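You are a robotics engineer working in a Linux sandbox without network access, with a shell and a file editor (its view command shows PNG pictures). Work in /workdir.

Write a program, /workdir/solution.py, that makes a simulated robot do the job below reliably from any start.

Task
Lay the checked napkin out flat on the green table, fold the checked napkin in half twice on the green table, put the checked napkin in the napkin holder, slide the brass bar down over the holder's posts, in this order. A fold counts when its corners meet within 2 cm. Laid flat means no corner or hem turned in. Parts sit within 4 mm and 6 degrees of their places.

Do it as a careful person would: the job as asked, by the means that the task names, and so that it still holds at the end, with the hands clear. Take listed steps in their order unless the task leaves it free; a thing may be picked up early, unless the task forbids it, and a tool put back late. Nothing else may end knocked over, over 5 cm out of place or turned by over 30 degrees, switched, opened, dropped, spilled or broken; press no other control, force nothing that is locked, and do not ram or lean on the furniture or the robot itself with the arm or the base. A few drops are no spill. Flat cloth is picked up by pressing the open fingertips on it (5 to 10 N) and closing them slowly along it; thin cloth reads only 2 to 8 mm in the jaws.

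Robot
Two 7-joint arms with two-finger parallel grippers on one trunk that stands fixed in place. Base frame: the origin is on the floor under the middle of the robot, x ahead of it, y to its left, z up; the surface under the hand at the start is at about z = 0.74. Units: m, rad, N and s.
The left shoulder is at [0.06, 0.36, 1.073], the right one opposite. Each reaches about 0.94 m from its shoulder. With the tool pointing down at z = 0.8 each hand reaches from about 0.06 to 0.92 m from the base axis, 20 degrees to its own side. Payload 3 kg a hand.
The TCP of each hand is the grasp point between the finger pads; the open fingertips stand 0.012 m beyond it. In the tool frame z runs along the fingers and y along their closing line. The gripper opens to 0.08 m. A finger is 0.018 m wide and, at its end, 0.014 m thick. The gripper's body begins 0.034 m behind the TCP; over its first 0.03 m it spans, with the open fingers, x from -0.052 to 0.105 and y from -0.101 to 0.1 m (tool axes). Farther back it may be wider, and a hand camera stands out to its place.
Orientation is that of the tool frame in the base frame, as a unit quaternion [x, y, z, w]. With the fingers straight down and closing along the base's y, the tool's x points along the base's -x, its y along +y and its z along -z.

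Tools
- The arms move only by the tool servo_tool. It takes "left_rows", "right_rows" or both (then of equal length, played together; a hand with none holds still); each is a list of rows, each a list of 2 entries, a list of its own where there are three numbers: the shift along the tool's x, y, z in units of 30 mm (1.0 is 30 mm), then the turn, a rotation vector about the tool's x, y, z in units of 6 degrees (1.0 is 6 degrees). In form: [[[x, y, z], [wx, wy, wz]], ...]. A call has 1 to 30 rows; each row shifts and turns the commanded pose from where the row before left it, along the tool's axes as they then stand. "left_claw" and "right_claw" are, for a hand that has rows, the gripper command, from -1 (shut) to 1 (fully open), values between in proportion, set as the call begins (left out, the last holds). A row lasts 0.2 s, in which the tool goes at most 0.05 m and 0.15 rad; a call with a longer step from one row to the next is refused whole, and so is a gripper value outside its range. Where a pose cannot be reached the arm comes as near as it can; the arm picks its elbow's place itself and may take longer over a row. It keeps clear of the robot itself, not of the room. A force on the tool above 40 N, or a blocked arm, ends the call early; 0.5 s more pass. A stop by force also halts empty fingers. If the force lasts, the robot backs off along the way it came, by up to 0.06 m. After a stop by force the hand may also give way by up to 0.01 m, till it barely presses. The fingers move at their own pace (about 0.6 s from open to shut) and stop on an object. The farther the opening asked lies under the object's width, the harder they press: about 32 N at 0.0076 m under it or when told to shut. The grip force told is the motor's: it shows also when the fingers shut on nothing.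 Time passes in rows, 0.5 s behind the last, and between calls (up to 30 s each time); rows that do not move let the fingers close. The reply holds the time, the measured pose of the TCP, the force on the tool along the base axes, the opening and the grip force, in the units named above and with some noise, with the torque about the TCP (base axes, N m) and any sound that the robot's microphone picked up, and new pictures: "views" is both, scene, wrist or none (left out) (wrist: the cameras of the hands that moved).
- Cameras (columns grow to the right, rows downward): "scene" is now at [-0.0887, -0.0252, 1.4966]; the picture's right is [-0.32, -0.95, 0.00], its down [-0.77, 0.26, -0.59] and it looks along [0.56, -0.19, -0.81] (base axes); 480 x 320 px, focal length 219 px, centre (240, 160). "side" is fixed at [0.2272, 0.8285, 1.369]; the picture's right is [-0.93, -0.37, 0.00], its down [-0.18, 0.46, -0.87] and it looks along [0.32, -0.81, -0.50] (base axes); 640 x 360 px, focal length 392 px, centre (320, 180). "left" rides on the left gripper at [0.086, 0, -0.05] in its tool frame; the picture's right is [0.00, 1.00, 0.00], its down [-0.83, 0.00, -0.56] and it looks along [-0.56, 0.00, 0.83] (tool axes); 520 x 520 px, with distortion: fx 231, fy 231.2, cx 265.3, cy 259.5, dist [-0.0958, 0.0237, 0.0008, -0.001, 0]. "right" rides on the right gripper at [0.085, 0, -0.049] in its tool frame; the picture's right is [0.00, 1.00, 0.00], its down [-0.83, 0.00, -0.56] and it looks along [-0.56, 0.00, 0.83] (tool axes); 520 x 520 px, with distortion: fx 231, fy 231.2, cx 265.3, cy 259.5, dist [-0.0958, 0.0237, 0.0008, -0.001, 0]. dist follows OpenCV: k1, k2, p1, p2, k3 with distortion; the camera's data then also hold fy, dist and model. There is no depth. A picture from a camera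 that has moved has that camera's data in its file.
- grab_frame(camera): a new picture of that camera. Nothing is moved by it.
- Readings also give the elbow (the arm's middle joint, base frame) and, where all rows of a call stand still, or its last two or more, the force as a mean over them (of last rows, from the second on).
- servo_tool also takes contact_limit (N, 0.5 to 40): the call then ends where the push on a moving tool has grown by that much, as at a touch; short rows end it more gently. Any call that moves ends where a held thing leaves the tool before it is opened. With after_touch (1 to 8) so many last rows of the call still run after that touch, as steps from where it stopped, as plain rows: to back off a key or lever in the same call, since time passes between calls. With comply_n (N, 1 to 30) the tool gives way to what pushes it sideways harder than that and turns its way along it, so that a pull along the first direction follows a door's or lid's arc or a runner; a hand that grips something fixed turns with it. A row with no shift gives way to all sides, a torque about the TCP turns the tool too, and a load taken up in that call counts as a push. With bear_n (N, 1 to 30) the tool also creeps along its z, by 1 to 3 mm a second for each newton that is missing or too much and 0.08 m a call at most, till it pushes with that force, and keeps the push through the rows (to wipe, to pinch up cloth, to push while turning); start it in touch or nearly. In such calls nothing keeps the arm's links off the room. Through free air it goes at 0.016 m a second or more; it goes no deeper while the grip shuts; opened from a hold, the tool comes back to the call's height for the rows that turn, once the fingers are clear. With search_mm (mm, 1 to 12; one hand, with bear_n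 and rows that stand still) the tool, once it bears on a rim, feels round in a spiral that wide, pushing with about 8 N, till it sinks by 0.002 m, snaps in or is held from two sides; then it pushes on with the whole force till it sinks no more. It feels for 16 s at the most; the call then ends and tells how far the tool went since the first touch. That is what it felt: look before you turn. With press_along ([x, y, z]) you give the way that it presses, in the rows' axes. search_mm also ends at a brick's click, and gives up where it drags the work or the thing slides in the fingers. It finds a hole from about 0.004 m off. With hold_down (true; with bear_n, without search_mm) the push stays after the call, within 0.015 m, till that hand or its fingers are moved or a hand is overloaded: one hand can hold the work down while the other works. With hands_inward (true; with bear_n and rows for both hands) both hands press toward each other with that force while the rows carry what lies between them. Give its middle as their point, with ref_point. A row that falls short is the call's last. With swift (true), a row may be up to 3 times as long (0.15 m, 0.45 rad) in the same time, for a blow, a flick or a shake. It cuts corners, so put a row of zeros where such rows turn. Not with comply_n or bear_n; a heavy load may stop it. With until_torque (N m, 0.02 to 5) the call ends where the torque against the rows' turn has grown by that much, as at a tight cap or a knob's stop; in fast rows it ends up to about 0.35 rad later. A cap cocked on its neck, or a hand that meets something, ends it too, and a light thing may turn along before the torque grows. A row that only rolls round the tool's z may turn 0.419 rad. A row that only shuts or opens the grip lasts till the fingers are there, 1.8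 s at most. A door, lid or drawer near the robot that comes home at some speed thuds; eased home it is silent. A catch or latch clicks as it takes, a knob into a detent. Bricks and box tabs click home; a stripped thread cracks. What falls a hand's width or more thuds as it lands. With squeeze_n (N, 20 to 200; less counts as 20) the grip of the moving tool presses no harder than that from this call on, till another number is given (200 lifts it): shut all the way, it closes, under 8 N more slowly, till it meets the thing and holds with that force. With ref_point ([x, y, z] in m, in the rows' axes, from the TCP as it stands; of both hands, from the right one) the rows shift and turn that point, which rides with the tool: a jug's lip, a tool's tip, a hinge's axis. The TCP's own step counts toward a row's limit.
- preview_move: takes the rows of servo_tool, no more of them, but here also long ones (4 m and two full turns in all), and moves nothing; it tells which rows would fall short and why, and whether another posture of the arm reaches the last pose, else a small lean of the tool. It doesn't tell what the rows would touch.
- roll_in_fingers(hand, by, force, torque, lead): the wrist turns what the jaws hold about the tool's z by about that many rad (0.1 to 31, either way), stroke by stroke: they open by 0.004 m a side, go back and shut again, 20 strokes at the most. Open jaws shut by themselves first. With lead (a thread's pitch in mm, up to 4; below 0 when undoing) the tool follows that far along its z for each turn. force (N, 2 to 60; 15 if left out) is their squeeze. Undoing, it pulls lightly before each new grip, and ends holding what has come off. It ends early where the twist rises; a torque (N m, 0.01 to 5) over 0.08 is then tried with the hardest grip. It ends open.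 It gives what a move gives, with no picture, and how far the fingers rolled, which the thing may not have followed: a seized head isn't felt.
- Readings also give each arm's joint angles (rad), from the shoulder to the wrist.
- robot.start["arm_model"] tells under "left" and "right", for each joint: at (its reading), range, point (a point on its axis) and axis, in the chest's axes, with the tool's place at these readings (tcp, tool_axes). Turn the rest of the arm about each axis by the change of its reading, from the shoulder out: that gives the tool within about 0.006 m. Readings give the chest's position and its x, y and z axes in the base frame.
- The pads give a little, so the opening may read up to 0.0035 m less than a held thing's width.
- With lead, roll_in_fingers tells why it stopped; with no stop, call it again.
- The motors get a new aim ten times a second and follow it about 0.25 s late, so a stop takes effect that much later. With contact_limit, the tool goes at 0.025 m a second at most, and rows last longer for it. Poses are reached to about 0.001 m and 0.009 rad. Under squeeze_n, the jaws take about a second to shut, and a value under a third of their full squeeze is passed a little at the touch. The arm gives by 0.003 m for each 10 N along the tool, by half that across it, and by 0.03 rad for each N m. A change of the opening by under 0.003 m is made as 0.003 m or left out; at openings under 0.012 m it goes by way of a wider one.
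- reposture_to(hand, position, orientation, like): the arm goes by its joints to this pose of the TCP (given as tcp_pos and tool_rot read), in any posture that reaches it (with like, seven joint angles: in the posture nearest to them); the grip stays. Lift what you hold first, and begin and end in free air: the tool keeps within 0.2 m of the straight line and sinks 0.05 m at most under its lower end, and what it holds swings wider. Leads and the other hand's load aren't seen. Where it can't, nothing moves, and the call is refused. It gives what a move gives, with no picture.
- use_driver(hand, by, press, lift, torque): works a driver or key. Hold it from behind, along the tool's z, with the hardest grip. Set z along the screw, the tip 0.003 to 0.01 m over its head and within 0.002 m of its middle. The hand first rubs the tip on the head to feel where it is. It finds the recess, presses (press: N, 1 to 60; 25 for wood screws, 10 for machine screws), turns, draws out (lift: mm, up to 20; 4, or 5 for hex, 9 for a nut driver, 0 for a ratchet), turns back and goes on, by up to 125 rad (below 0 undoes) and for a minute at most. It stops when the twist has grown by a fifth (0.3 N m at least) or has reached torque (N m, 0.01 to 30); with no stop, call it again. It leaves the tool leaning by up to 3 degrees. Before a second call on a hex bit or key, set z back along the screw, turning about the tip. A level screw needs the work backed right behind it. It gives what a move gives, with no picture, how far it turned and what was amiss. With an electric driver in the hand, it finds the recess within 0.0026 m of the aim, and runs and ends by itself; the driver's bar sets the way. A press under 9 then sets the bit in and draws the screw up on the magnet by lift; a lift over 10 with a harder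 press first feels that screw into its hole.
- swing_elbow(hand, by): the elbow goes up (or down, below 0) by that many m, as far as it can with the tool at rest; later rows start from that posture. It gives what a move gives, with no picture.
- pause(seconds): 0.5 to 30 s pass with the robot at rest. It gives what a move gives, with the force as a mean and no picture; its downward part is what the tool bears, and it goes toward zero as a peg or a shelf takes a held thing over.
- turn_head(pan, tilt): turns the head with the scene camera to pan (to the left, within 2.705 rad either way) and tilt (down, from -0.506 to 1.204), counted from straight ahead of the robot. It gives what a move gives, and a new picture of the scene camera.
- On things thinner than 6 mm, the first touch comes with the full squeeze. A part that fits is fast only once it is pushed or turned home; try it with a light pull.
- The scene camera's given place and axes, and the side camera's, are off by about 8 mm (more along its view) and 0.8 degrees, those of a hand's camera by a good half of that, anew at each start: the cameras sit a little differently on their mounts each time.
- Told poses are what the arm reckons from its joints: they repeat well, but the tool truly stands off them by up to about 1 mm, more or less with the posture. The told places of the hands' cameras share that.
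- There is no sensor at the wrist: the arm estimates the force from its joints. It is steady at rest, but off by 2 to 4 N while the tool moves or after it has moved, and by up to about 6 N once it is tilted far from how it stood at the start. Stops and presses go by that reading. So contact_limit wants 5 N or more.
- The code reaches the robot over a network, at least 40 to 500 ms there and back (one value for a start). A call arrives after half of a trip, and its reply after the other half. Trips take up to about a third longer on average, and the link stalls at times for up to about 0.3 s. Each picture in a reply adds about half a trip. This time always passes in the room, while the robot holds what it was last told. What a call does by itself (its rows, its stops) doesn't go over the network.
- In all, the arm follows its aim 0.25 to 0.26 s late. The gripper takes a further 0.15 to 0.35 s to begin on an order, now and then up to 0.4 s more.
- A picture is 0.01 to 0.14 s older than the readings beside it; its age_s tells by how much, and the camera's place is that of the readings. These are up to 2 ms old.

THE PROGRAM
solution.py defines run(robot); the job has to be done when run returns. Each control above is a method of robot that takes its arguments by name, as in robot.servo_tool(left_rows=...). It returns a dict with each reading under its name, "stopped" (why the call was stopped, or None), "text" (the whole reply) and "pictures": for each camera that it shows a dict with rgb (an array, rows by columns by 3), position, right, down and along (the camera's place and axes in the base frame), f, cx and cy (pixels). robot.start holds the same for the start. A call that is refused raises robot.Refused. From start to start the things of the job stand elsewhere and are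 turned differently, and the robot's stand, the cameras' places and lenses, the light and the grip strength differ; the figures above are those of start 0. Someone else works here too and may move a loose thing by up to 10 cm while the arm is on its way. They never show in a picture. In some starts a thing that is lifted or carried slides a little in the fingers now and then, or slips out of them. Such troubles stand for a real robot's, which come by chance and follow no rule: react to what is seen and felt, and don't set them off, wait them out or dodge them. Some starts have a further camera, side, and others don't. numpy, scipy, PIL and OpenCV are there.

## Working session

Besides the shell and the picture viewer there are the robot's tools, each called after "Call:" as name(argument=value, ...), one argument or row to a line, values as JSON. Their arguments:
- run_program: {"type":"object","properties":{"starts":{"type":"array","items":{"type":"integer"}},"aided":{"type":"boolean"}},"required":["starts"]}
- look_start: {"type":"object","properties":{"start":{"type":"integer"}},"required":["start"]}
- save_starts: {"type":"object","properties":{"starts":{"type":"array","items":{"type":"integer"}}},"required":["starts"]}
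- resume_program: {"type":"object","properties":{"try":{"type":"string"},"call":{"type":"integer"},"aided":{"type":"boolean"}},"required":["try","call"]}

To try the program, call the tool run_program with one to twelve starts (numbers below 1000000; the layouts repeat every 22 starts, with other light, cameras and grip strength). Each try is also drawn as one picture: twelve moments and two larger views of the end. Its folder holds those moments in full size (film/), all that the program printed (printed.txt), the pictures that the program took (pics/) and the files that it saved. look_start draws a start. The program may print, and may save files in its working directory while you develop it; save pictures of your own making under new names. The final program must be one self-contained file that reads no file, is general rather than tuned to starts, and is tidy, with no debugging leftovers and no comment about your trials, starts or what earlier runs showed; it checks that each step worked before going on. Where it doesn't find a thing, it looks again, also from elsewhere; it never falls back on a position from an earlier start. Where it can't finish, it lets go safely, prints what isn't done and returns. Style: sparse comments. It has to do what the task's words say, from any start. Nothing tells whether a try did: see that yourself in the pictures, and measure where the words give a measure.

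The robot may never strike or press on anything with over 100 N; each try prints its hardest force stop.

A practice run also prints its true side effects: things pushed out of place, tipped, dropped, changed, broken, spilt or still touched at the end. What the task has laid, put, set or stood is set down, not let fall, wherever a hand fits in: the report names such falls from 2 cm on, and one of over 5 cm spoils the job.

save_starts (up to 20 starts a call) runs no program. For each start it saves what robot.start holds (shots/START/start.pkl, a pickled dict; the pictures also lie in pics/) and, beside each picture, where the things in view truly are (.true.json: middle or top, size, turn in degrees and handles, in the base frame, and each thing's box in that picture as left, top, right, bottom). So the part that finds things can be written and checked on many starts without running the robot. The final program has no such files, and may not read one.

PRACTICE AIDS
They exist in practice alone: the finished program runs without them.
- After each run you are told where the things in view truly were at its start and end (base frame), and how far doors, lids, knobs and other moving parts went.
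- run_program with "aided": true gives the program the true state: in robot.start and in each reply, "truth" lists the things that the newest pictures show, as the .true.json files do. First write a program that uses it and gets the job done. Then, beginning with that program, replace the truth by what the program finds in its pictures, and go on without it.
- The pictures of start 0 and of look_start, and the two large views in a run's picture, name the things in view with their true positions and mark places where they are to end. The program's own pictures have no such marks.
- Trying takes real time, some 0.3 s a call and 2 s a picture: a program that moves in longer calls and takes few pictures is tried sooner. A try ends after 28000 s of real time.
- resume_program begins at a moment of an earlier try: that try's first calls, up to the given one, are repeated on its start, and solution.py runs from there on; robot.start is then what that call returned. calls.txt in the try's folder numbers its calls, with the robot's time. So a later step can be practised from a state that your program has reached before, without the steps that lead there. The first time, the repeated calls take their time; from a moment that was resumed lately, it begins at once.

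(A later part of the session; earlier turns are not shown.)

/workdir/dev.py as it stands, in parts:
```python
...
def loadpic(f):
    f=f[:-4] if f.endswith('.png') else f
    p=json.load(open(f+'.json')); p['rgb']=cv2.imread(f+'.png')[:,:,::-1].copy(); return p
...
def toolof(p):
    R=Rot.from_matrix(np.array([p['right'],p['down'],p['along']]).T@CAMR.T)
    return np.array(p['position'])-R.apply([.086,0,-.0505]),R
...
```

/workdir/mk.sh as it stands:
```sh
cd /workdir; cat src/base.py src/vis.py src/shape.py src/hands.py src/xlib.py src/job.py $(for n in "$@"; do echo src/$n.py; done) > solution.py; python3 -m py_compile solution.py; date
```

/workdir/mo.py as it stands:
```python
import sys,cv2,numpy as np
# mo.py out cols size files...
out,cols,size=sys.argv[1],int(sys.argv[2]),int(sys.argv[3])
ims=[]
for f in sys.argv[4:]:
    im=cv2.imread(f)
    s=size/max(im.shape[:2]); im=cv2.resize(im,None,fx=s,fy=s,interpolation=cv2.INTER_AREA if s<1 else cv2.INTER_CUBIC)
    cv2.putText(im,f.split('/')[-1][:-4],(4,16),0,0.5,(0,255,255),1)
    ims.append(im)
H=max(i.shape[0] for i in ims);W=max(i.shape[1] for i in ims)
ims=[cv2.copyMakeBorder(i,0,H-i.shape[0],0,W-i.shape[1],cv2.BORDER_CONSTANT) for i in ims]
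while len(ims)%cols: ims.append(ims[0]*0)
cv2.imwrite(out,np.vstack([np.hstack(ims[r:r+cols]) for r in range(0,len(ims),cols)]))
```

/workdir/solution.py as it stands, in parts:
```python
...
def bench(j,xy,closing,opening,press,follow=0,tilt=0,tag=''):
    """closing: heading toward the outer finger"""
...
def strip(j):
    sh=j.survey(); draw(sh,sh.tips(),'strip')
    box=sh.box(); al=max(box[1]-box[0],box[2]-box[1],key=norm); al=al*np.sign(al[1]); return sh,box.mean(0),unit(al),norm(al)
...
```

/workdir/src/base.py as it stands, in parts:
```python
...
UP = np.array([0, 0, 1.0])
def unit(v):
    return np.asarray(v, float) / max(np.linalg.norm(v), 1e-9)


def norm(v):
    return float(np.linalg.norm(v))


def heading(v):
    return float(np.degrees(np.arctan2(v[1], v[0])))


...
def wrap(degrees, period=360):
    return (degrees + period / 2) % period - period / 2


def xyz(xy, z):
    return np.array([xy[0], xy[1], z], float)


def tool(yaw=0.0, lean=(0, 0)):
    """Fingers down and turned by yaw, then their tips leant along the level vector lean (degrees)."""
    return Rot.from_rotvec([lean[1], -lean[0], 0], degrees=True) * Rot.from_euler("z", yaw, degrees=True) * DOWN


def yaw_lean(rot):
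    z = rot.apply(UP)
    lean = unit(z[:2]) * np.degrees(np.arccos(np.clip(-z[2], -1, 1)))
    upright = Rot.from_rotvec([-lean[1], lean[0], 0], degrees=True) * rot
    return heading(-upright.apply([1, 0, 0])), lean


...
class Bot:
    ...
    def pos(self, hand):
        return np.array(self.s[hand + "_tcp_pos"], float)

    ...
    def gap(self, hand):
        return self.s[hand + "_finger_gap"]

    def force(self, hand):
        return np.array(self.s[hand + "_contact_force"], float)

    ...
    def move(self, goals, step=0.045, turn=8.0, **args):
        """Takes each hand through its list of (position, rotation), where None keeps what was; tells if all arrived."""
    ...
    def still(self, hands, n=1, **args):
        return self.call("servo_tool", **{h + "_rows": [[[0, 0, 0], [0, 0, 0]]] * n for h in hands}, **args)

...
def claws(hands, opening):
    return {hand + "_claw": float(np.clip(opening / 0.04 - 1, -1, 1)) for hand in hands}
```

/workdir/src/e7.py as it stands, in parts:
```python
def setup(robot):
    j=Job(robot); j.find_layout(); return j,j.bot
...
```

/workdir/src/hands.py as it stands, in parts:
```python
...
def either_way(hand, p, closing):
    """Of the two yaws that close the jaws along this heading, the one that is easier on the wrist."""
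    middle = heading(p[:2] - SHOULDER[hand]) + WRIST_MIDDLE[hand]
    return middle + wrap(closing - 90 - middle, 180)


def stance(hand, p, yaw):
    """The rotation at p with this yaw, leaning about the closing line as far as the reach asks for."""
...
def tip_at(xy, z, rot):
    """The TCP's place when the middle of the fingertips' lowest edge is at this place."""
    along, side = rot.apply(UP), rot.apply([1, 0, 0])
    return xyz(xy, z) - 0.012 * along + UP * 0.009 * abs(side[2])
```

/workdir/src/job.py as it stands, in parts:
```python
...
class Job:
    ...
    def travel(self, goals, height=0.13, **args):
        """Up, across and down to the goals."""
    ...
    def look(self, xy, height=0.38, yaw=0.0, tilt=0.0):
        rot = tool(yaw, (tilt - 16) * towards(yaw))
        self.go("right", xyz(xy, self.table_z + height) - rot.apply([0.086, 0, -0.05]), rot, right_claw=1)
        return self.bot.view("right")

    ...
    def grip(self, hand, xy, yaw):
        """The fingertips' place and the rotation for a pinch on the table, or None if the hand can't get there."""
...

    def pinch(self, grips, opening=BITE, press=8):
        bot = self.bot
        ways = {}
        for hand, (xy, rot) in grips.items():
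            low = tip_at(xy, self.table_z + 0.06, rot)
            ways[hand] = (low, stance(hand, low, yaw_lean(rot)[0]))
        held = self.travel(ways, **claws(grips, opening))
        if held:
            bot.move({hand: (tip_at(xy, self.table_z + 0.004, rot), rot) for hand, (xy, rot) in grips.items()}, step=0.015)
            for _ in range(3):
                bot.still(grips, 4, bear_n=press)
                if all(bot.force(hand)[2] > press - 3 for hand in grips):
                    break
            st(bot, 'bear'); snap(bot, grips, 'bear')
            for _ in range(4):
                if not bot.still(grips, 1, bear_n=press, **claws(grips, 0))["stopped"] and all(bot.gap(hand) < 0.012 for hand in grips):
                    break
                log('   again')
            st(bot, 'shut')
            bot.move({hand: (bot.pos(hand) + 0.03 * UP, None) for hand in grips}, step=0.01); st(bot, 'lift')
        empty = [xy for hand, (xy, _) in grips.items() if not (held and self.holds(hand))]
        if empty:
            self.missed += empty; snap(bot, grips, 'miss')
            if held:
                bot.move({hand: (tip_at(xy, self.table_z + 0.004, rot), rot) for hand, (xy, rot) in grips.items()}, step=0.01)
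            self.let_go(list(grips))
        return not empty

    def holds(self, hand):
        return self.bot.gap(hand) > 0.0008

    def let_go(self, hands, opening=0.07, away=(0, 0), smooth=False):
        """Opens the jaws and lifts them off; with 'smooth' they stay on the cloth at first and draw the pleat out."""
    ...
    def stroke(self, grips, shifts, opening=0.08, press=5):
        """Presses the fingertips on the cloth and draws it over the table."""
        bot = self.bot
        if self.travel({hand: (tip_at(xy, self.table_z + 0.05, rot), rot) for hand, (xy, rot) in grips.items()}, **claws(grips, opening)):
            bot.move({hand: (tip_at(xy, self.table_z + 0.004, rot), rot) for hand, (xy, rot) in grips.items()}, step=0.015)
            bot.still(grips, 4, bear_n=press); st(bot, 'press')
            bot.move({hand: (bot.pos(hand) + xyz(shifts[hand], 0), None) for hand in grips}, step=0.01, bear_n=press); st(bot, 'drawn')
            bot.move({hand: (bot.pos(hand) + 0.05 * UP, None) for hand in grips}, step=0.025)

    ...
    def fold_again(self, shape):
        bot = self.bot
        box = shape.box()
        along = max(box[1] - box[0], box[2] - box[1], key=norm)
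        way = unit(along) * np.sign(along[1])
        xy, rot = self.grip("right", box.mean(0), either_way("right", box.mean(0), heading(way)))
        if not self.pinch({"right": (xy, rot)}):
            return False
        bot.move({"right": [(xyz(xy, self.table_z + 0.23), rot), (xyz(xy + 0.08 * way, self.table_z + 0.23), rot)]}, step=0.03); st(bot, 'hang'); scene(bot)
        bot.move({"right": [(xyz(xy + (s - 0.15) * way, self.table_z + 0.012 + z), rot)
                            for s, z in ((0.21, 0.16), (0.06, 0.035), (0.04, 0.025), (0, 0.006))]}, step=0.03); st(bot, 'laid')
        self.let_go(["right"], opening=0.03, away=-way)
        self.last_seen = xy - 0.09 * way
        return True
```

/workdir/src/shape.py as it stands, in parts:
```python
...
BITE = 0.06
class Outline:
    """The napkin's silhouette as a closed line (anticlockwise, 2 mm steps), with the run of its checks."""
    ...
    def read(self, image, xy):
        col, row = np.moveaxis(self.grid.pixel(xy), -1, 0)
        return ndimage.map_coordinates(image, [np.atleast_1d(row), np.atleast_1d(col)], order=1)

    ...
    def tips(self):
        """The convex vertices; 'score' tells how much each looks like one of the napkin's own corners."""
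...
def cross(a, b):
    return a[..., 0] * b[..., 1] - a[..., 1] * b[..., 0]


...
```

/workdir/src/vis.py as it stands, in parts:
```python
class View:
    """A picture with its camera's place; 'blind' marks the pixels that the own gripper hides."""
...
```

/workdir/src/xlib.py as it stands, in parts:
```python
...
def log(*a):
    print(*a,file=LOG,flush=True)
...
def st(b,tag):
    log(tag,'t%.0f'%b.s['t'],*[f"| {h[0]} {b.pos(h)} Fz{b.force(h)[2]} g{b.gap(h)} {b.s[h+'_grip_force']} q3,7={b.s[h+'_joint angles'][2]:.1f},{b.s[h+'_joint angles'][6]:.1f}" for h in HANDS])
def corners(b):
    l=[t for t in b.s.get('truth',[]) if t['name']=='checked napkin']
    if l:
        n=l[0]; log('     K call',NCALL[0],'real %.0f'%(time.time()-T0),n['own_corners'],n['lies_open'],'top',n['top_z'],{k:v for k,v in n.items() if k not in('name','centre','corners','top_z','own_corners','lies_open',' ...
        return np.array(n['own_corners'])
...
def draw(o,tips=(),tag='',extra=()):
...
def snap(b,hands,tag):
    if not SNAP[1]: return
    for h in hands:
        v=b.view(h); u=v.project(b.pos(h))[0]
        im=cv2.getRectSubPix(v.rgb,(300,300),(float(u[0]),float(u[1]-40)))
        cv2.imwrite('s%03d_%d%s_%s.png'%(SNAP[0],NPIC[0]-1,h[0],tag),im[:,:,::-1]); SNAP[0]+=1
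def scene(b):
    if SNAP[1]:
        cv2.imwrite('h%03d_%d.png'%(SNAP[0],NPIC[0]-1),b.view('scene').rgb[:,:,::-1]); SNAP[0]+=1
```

View /workdir/v/b.png

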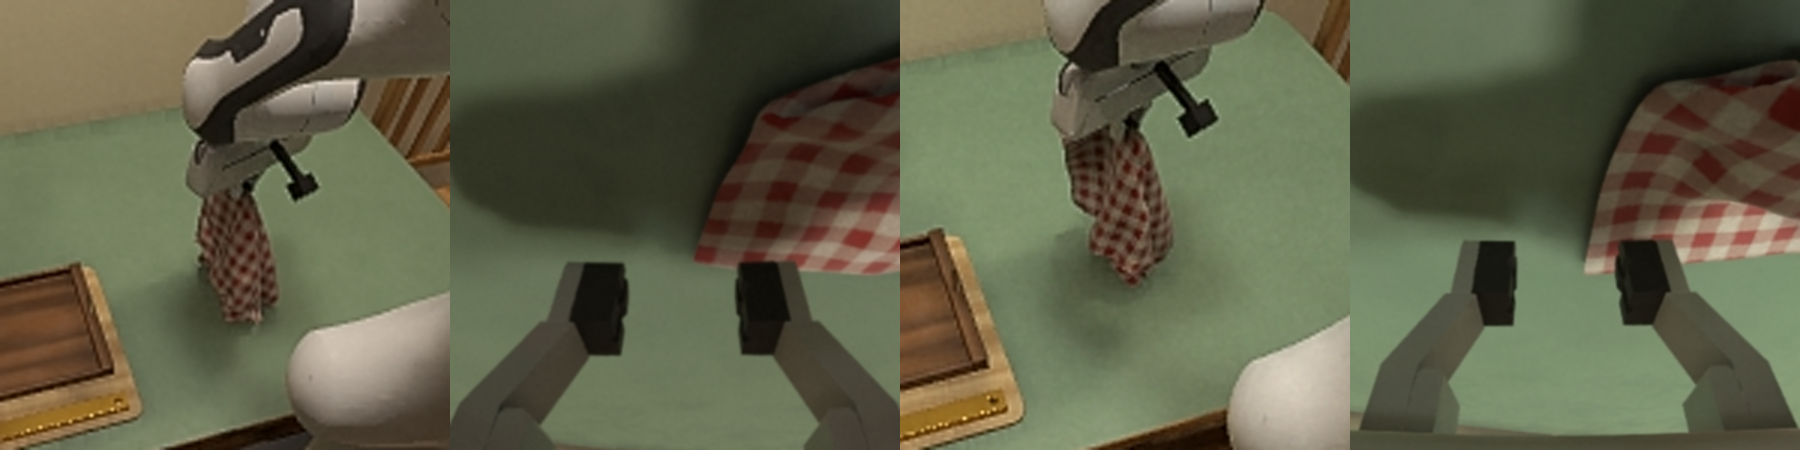

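```bash
cd /workdir && python3 - <<'EOF'
s=open('src/job.py').read()
a=s.index("    def pinch(self"); b=s.index("    def holds(self")
s=s[:a]+'''    def touch(self, grips, opening, press):
        """Sets the fingertips on the cloth with this force."""
        bot = self.bot
        ways = {}
        for hand, (xy, rot) in grips.items():
            low = tip_at(xy, self.table_z + 0.06, rot)
            ways[hand] = (low, stance(hand, low, yaw_lean(rot)[0]))
        if not self.travel(ways, **claws(grips, opening)):
            return False
        bot.move({hand: (tip_at(xy, self.table_z + 0.006, rot), rot) for hand, (xy, rot) in grips.items()}, step=0.015)
        bot.move({hand: (tip_at(xy, self.table_z + 0.001, rot), rot) for hand, (xy, rot) in grips.items()}, step=0.002)
        for _ in range(8):
            lack = {hand: press - bot.force(hand)[2] for hand in grips}
            st(bot, '   touch')
            if all(abs(f) < 1 + 0.15 * press for f in lack.values()):
                break
            bot.move({hand: (bot.pos(hand) - np.clip(0.00022 * f, -0.003, 0.003) * UP, None) for hand, f in lack.items()}, step=0.001)
        return True

    def pinch(self, grips, opening=BITE, press=8):
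        bot = self.bot
        held = self.touch(grips, opening, press)
        if held:
            st(bot, 'bear'); snap(bot, grips, 'bear')
            for _ in range(4):
                if not bot.still(grips, 1, bear_n=press, **claws(grips, 0))["stopped"] and all(bot.gap(hand) < 0.012 for hand in grips):
                    break
                log('   again')
            st(bot, 'shut')
            bot.move({hand: (bot.pos(hand) + 0.03 * UP, None) for hand in grips}, step=0.01, **claws(grips, 0)); st(bot, 'lift')
        empty = [xy for hand, (xy, _) in grips.items() if not (held and self.holds(hand))]
        if empty:
            self.missed += empty; snap(bot, grips, 'miss')
            if held:
                bot.move({hand: (tip_at(xy, self.table_z + 0.004, rot), rot) for hand, (xy, rot) in grips.items()}, step=0.01)
            self.let_go(list(grips))
        return not empty

'''+s[b:]
s=s.replace('''        if not self.pinch({"right": (xy, rot)}):
            return False
        bot.move({"right": [(xyz(xy, self.table_z + 0.23)''','''        if not self.pinch({"right": (xy, rot)}, press=18):
            return False
        bot.move({"right": [(xyz(xy, self.table_z + 0.23)''')
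s=s.replace('''        if self.travel({hand: (tip_at(xy, self.table_z + 0.05, rot), rot) for hand, (xy, rot) in grips.items()}, **claws(grips, opening)):
            bot.move({hand: (tip_at(xy, self.table_z + 0.004, rot), rot) for hand, (xy, rot) in grips.items()}, step=0.015)
            bot.still(grips, 4, bear_n=press); st(bot, 'press')
''','''        if self.touch(grips, opening, press):
''')
s+='''
    def stow(self, shape, way):
        """Takes the folded napkin by its last fold, which faces against 'way', and lays it into the holder."""
        bot = self.bot
        box = shape.box()
        middles = (box + np.roll(box, 1, 0)) / 2
        fold = middles[np.argmin(middles @ way)]
        way = unit(box.mean(0) - fold)
        xy = fold + 0.02 * way
        xy, rot = self.grip("right", xy, either_way("right", xy, heading(way)))
        if not self.pinch({"right": (xy, rot)}, press=14):
            return False
        snap(bot, ['right'], 'held')
        turn = wrap(0 - heading(way))
        log('turn', turn, yaw_lean(rot)[0])
        rot = tool(yaw_lean(rot)[0] + turn)
        floor = self.table_z + 0.016 + 0.012
        bot.move({"right": [(xyz(xy, self.table_z + 0.29), None), (xyz(self.holder + [0.09, 0], self.table_z + 0.29), rot)]}, step=0.03); st(bot, 'hang'); scene(bot); snap(bot, ['right'], 'over')
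        bot.move({"right": [(xyz(self.holder + [s, 0], floor + z), rot) for s, z in ((0.09, 0.16), (0.06, 0.125), (-0.03, 0.035), (-0.065, 0.01))]}, step=0.02); st(bot, 'laid')
        self.let_go(["right"], opening=0.025)
        return True
'''
open('src/job.py','w').write(s)
s=open('src/e9.py').read()
s=s[:s.index('def run')]
open('src/bench.py','w').write(s)
EOF
cat > src/e9.py <<'EOF'
def run(robot):
    j=setup(robot)
    sh,c,a,L=strip(j)
    j.fold_again(sh)
    sh,c,_,L=strip(j)
    j.stow(sh,a)
    v=j.look(j.holder,.3,yaw=0); corners(j.bot)
    sh=Outline(v,j.holder,.76); draw(sh,[],'in')
    j.touch({'right':j.grip('right',np.array([.36,-.5]),-60)},.06,8)
    j.bot.still(['right'],1,bear_n=8,right_claw=-1); st(j.bot,'shut')
    j.let_go(['right'])
EOF
sh mk.sh bench e9
cat > rep.sh <<'EOF'
cd /workdir; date; d=$(ls -d runs/* | tail -1); grep -E "K call|!!|$1" $d/log.txt | sed 's/| l.*| r/r/' | cut -c1-170; python3 mo.py v/b.png ${2:-6} ${3:-260} $(ls $d/[sd]0*.png)
EOF
```

```text
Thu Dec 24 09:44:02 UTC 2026
```

Call:
resume_program(
  try="012_start18",
  call=163,
  aided=true,
)

```text
start 18: the program ran to its end; ended at 428 s after 59 calls; force stops 3, the hardest at 40 N; side effects: none; picture: runs/015_start18/film.png
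truly, at the start (base frame, m): checked napkin middle [0.545, -0.715, 0.764], its own corners [[0.604, -0.633, 0.741], [0.605, -0.749, 0.742], [0.565, -0.757, 0.748], [0.413, -0.642, 0.741]], 27% lying open; green table top [0.596, -0.3, 0.74], turned -90.0 degrees; napkin holder top [0.442, -0.02, 0.756], turned -90.0 degrees; brass bar middle [0.277, -0.02, 0.757], turned -90.0 degrees; napkin holder middle [0.442, -0.02, 0.784], turned -90.0 degrees; slim maple board middle [0.405, -0.02, 0.745], turned -90.0 degrees
truly, at the end (base frame, m): checked napkin middle [0.516, -0.067, 0.773], its own corners [[0.536, -0.084, 0.802], [0.45, -0.215, 0.741], [0.497, -0.173, 0.753], [0.513, -0.079, 0.79]], 28% lying open; green table top [0.596, -0.3, 0.74], turned -90.0 degrees; napkin holder top [0.442, -0.02, 0.756], turned -90.0 degrees; brass bar middle [0.277, -0.02, 0.757], turned -90.0 degrees; napkin holder middle [0.442, -0.02, 0.784], turned -90.0 degrees; slim maple board middle [0.405, -0.02, 0.745], turned -90.0 degrees
```

```bash
cd /workdir && sh rep.sh "touch|shut|lift|turn|laid"
```

```text
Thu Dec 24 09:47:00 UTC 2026
     K call 7 real 11 [[0.585, -0.588, 0.741], [0.573, -0.565, 0.741], [0.501, -0.257, 0.741], [0.488, -0.274, 0.752]] 0.48 top 0.775 
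   touch t354 r [ 0.477 -0.443  0.754] Fz0.3 g0.0595 0.0 q3,7=0.1,-0.3
   touch t356 r [ 0.477 -0.444  0.754] Fz7.1 g0.0595 0.1 q3,7=0.1,-0.3
   !! 12 servo_tool 357.3 stopped in row 3 (right hand): the force on the tool passed its limit at 40 N (the readings are from after the stop); the commanded pose is now 
   touch t357 r [ 0.478 -0.443  0.754] Fz1.7 g0.0595 0.0 q3,7=0.1,-0.3
   touch t359 r [ 0.478 -0.444  0.753] Fz33.1 g0.0595 0.7 q3,7=0.1,-0.3
   touch t360 r [ 0.478 -0.443  0.754] Fz5.4 g0.0595 0.1 q3,7=0.1,-0.3
   touch t362 r [ 0.478 -0.443  0.754] Fz9.2 g0.0595 0.1 q3,7=0.1,-0.3
   touch t363 r [ 0.478 -0.443  0.754] Fz5.5 g0.0595 0.2 q3,7=0.1,-0.3
   !! 17 servo_tool 364.5 stopped in row 3 (right hand): the force on the tool passed its limit at 40 N (the readings are from after the stop); the commanded pose is now 
   touch t364 r [ 0.479 -0.443  0.754] Fz2.4 g0.0595 0.0 q3,7=0.1,-0.3
   !! 20 servo_tool 370.0 stopped in row 1 (right hand): the force on the tool passed its limit at 40 N (the readings are from after the stop); the commanded pose is now 
shut t372 r [ 0.479 -0.443  0.754] Fz5.1 g0.0018 42.0 q3,7=0.1,-0.3
lift t374 r [ 0.479 -0.444  0.783] Fz-1.1 g0.0018 41.6 q3,7=0.2,-0.4
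laid t380 r [ 0.525 -0.585  0.758] Fz0.8 g0.0018 42.2 q3,7=0.1,-0.6
     K call 31 real 85 [[0.524, -0.468, 0.741], [0.401, -0.511, 0.741], [0.389, -0.364, 0.741], [0.558, -0.436, 0.75]] 0.32 top 0.778 
   touch t394 r [ 0.59  -0.546  0.754] Fz4.5 g0.0601 0.3 q3,7=0.2,-1.0
   touch t395 r [ 0.59  -0.546  0.754] Fz7.4 g0.0601 1.0 q3,7=0.2,-1.0
   touch t396 r [ 0.591 -0.546  0.754] Fz9.4 g0.0603 0.9 q3,7=0.2,-1.0
   touch t398 r [ 0.591 -0.546  0.754] Fz10.6 g0.0604 1.7 q3,7=0.2,-1.0
   touch t399 r [ 0.591 -0.546  0.753] Fz12.5 g0.0604 1.8 q3,7=0.2,-1.0
shut t401 r [ 0.592 -0.546  0.754] Fz14.1 g0.0016 42.0 q3,7=0.2,-1.0
lift t402 r [ 0.59  -0.546  0.777] Fz0.0 g0.0016 41.8 q3,7=0.2,-1.0
turn -141.60334969354662 51.603349693546626
   !! 43 servo_tool 409.3 right hand out of reach, approached as far as the arm can: row 27 (row 27: joint 7 at its end (1 is at the shoulder); short by 0.026 m and 0.122
   !! 46 servo_tool 411.5 right hand out of reach, approached as far as the arm can: row 2 (row 2: the arm would meet the other arm; short by 0.004 m and 0.0 rad)
laid t412 r [ 0.534 -0.038  1.001] Fz-0.6 g0.0016 42.5 q3,7=-0.1,2.1
   !! 51 servo_tool 417.4 right hand out of reach, approached as far as the arm can: row 3 (row 3: the arm would meet the other arm; short by 0.004 m and 0.07 rad)
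     K call 52 real 145 [[0.536, -0.084, 0.802], [0.45, -0.215, 0.741], [0.497, -0.173, 0.753], [0.513, -0.079, 0.79]] 0.28 top 0.806 
shut t424 r [ 0.375 -0.507  0.81 ] Fz1.0 g0.0 29.5 q3,7=-0.6,0.3
```

View /workdir/v/b.png

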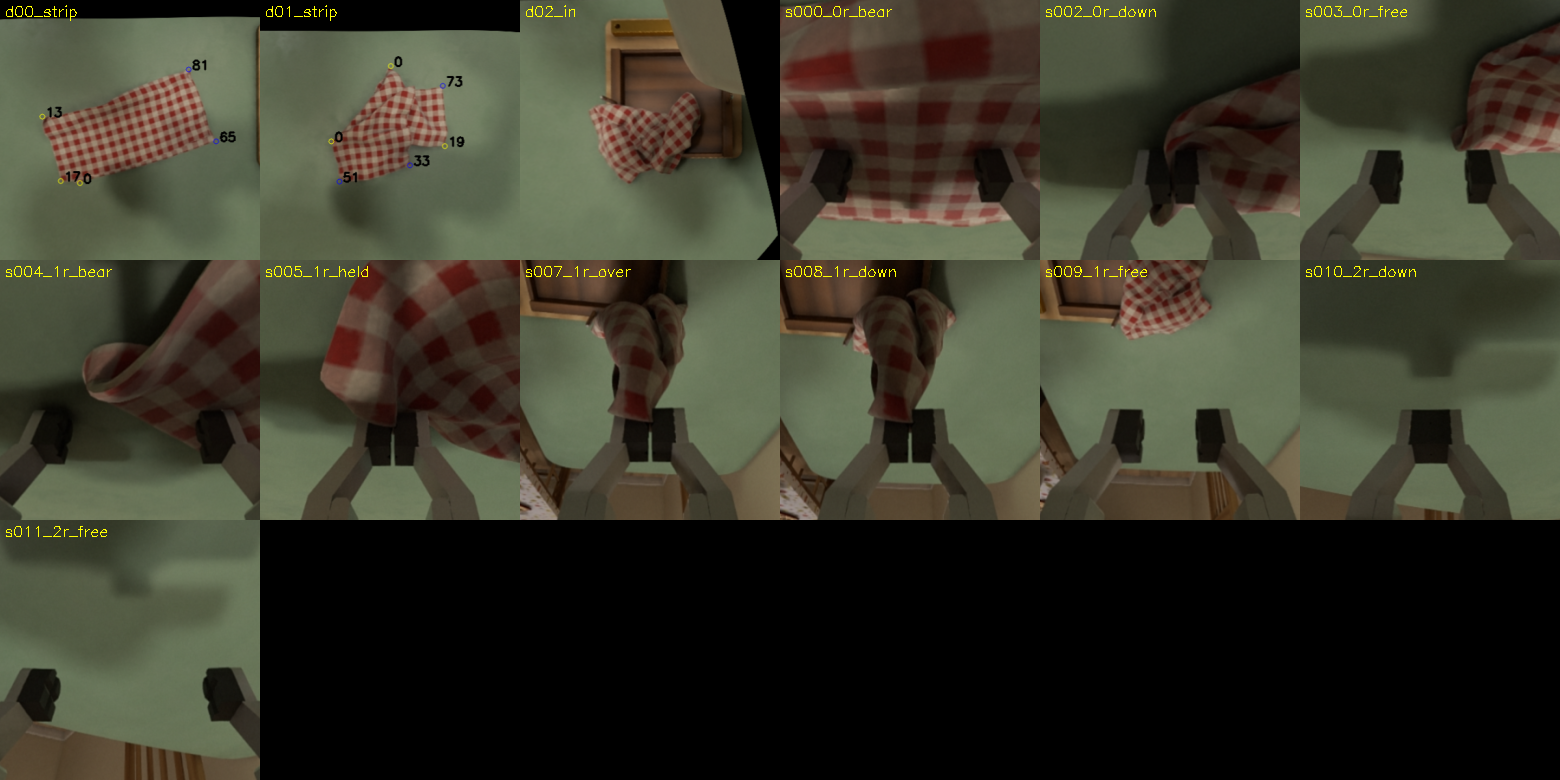

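```bash
cd /workdir && cat > t8.py <<'EOF'
from t7 import *
data=pickle.load(open('/workdir/surv.pkl','rb'))
X=[];Y=[];G=[];T=[];TY=[]
for g,(run,f,K,op) in enumerate(data):
    if float(op)<.3 or float(op)>.75: continue
    p=loadpic(f); v=View(p,*toolof(p)); sh=Outline(v,v.p[:2],.742); tips=sh.tips(); n=len(sh.line)
    cells=sh.grid.xy[sh.mask]
    hull=cv2.convexHull((sh.line*1000).astype(np.float32))
    for t in tips:
        d=np.linalg.norm(K[:,:2]-t['at'],axis=1); t['k']=[i for i in range(4) if d[i]<.03]
        t['fill']=(np.linalg.norm(cells-t['at'],axis=1)<.06).sum()*.0015**2/(np.pi*.06**2)*360
        t['far']=norm(t['at']-sh.centre)
        T.append([t['score'],t['fill']/90,abs(t['opening']-90)/45,t['far']/.1]); TY.append(bool(t['k']))
    for a in tips:
        for b in tips:
            span=norm(a['at']-b['at']); along=unit(b['at']-a['at'])
            if not .19<span<.38: continue
            ix=(a['index']+np.arange((b['index']-a['index'])%n))%n; arc=sh.line[ix]
            out=(cross(cells-a['at'],along)>0).mean()
            if out>.35 or len(ix)*.002>.5: continue
            off=cross(arc-a['at'],along)
            tang=sh.line[(ix+6)%n]-sh.line[ix-6]; h=np.degrees(np.arctan2(tang[:,1],tang[:,0]))
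            ins=arc+.014*np.stack([-np.sin(np.radians(h)),np.cos(np.radians(h))],1)
            w=sh.read(sh.weave,ins); agree=(w*np.exp(-4j*np.radians(h))).real[8:-8]
            X.append([a['score']+b['score'],min(a['score'],b['score']),(a['fill']+b['fill'])/90,max(a['fill'],b['fill'])/90,abs(span-.32)/.05,abs(len(ix)*.002-.33)/.05,max(off.max(),0)/.03,max(-off.min(),0)/.03,agree.mean(),min(agree[:15].mean(),agree[-15:].mean()),(a['far']+b['far'])/.1])
            Y.append(any((i-j)%2 for i in a['k'] for j in b['k'])); G.append(g)
pickle.dump((X,Y,G,T,TY),open('/workdir/feat.pkl','wb'))
EOF
python3 t8.py; cat > t9.py <<'EOF'
import pickle,numpy as np
from scipy import optimize
np.set_printoptions(precision=2,suppress=True,linewidth=200)
X,Y,G,T,TY=[np.array(a) for a in pickle.load(open('/workdir/feat.pkl','rb'))]
def fit(X,Y):
    A=np.c_[X,np.ones(len(X))]; s=2*Y-1.
    r=optimize.minimize(lambda w:np.logaddexp(0,-s*(A@w)).sum()+.1*(w[:-1]**2).sum(),np.zeros(A.shape[1])); return r.x,1/(1+np.exp(-A@r.x)),r.fun
print(len(Y),Y.sum(),len(set(G)),len(set(G[Y])))
for cols in (range(11),[0,2,5,6,7,8],[0,2,4,6,8],[0,2,5,6,8],[0,3,5,8]):
    w,p,f=fit(X[:,list(cols)],Y); top=[np.flatnonzero(G==g)[p[G==g].argmax()] for g in set(G)]
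    print(list(cols),w,'%.1f'%f,[(th,int((p[top]>th).sum()),int(Y[top][p[top]>th].sum())) for th in (0,.1,.25,.5)])
w,p,f=fit(T,TY); print(w,len(TY),TY.sum(),[(th,int((p>th).sum()),int(TY[p>th].sum())) for th in (.3,.5,.7)])
EOF
python3 t9.py
```

```text
979 85 101 52
[0, 1, 2, 3, 4, 5, 6, 7, 8, 9, 10] [ 1.29  1.5  -2.95  2.37  0.54 -1.29 -0.58  1.02  2.5   0.11 -0.56  2.71] 193.6 [(0, 101, 38), (0.1, 81, 34), (0.25, 55, 32), (0.5, 33, 24)]
[0, 2, 5, 6, 7, 8] [ 1.57 -1.12 -0.79 -0.37  1.44  2.51 -0.43] 201.0 [(0, 101, 35), (0.1, 77, 32), (0.25, 54, 31), (0.5, 32, 23)]
[0, 2, 4, 6, 8] [ 1.58 -1.59 -0.07 -0.43  1.61  0.78] 214.3 [(0, 101, 35), (0.1, 86, 33), (0.25, 57, 31), (0.5, 23, 18)]
[0, 2, 5, 6, 8] [ 1.72 -1.44 -0.68 -0.58  1.82  1.11] 207.7 [(0, 101, 38), (0.1, 83, 35), (0.25, 58, 33), (0.5, 27, 21)]
[0, 3, 5, 8] [ 1.91 -1.78 -0.51  2.21 -1.04] 222.4 [(0, 101, 33), (0.1, 80, 31), (0.25, 49, 29), (0.5, 20, 16)]
[ 3.88 -4.03  1.7  -0.9   4.27] 703 246 [(0.3, 256, 162), (0.5, 172, 133), (0.7, 108, 95)]
```

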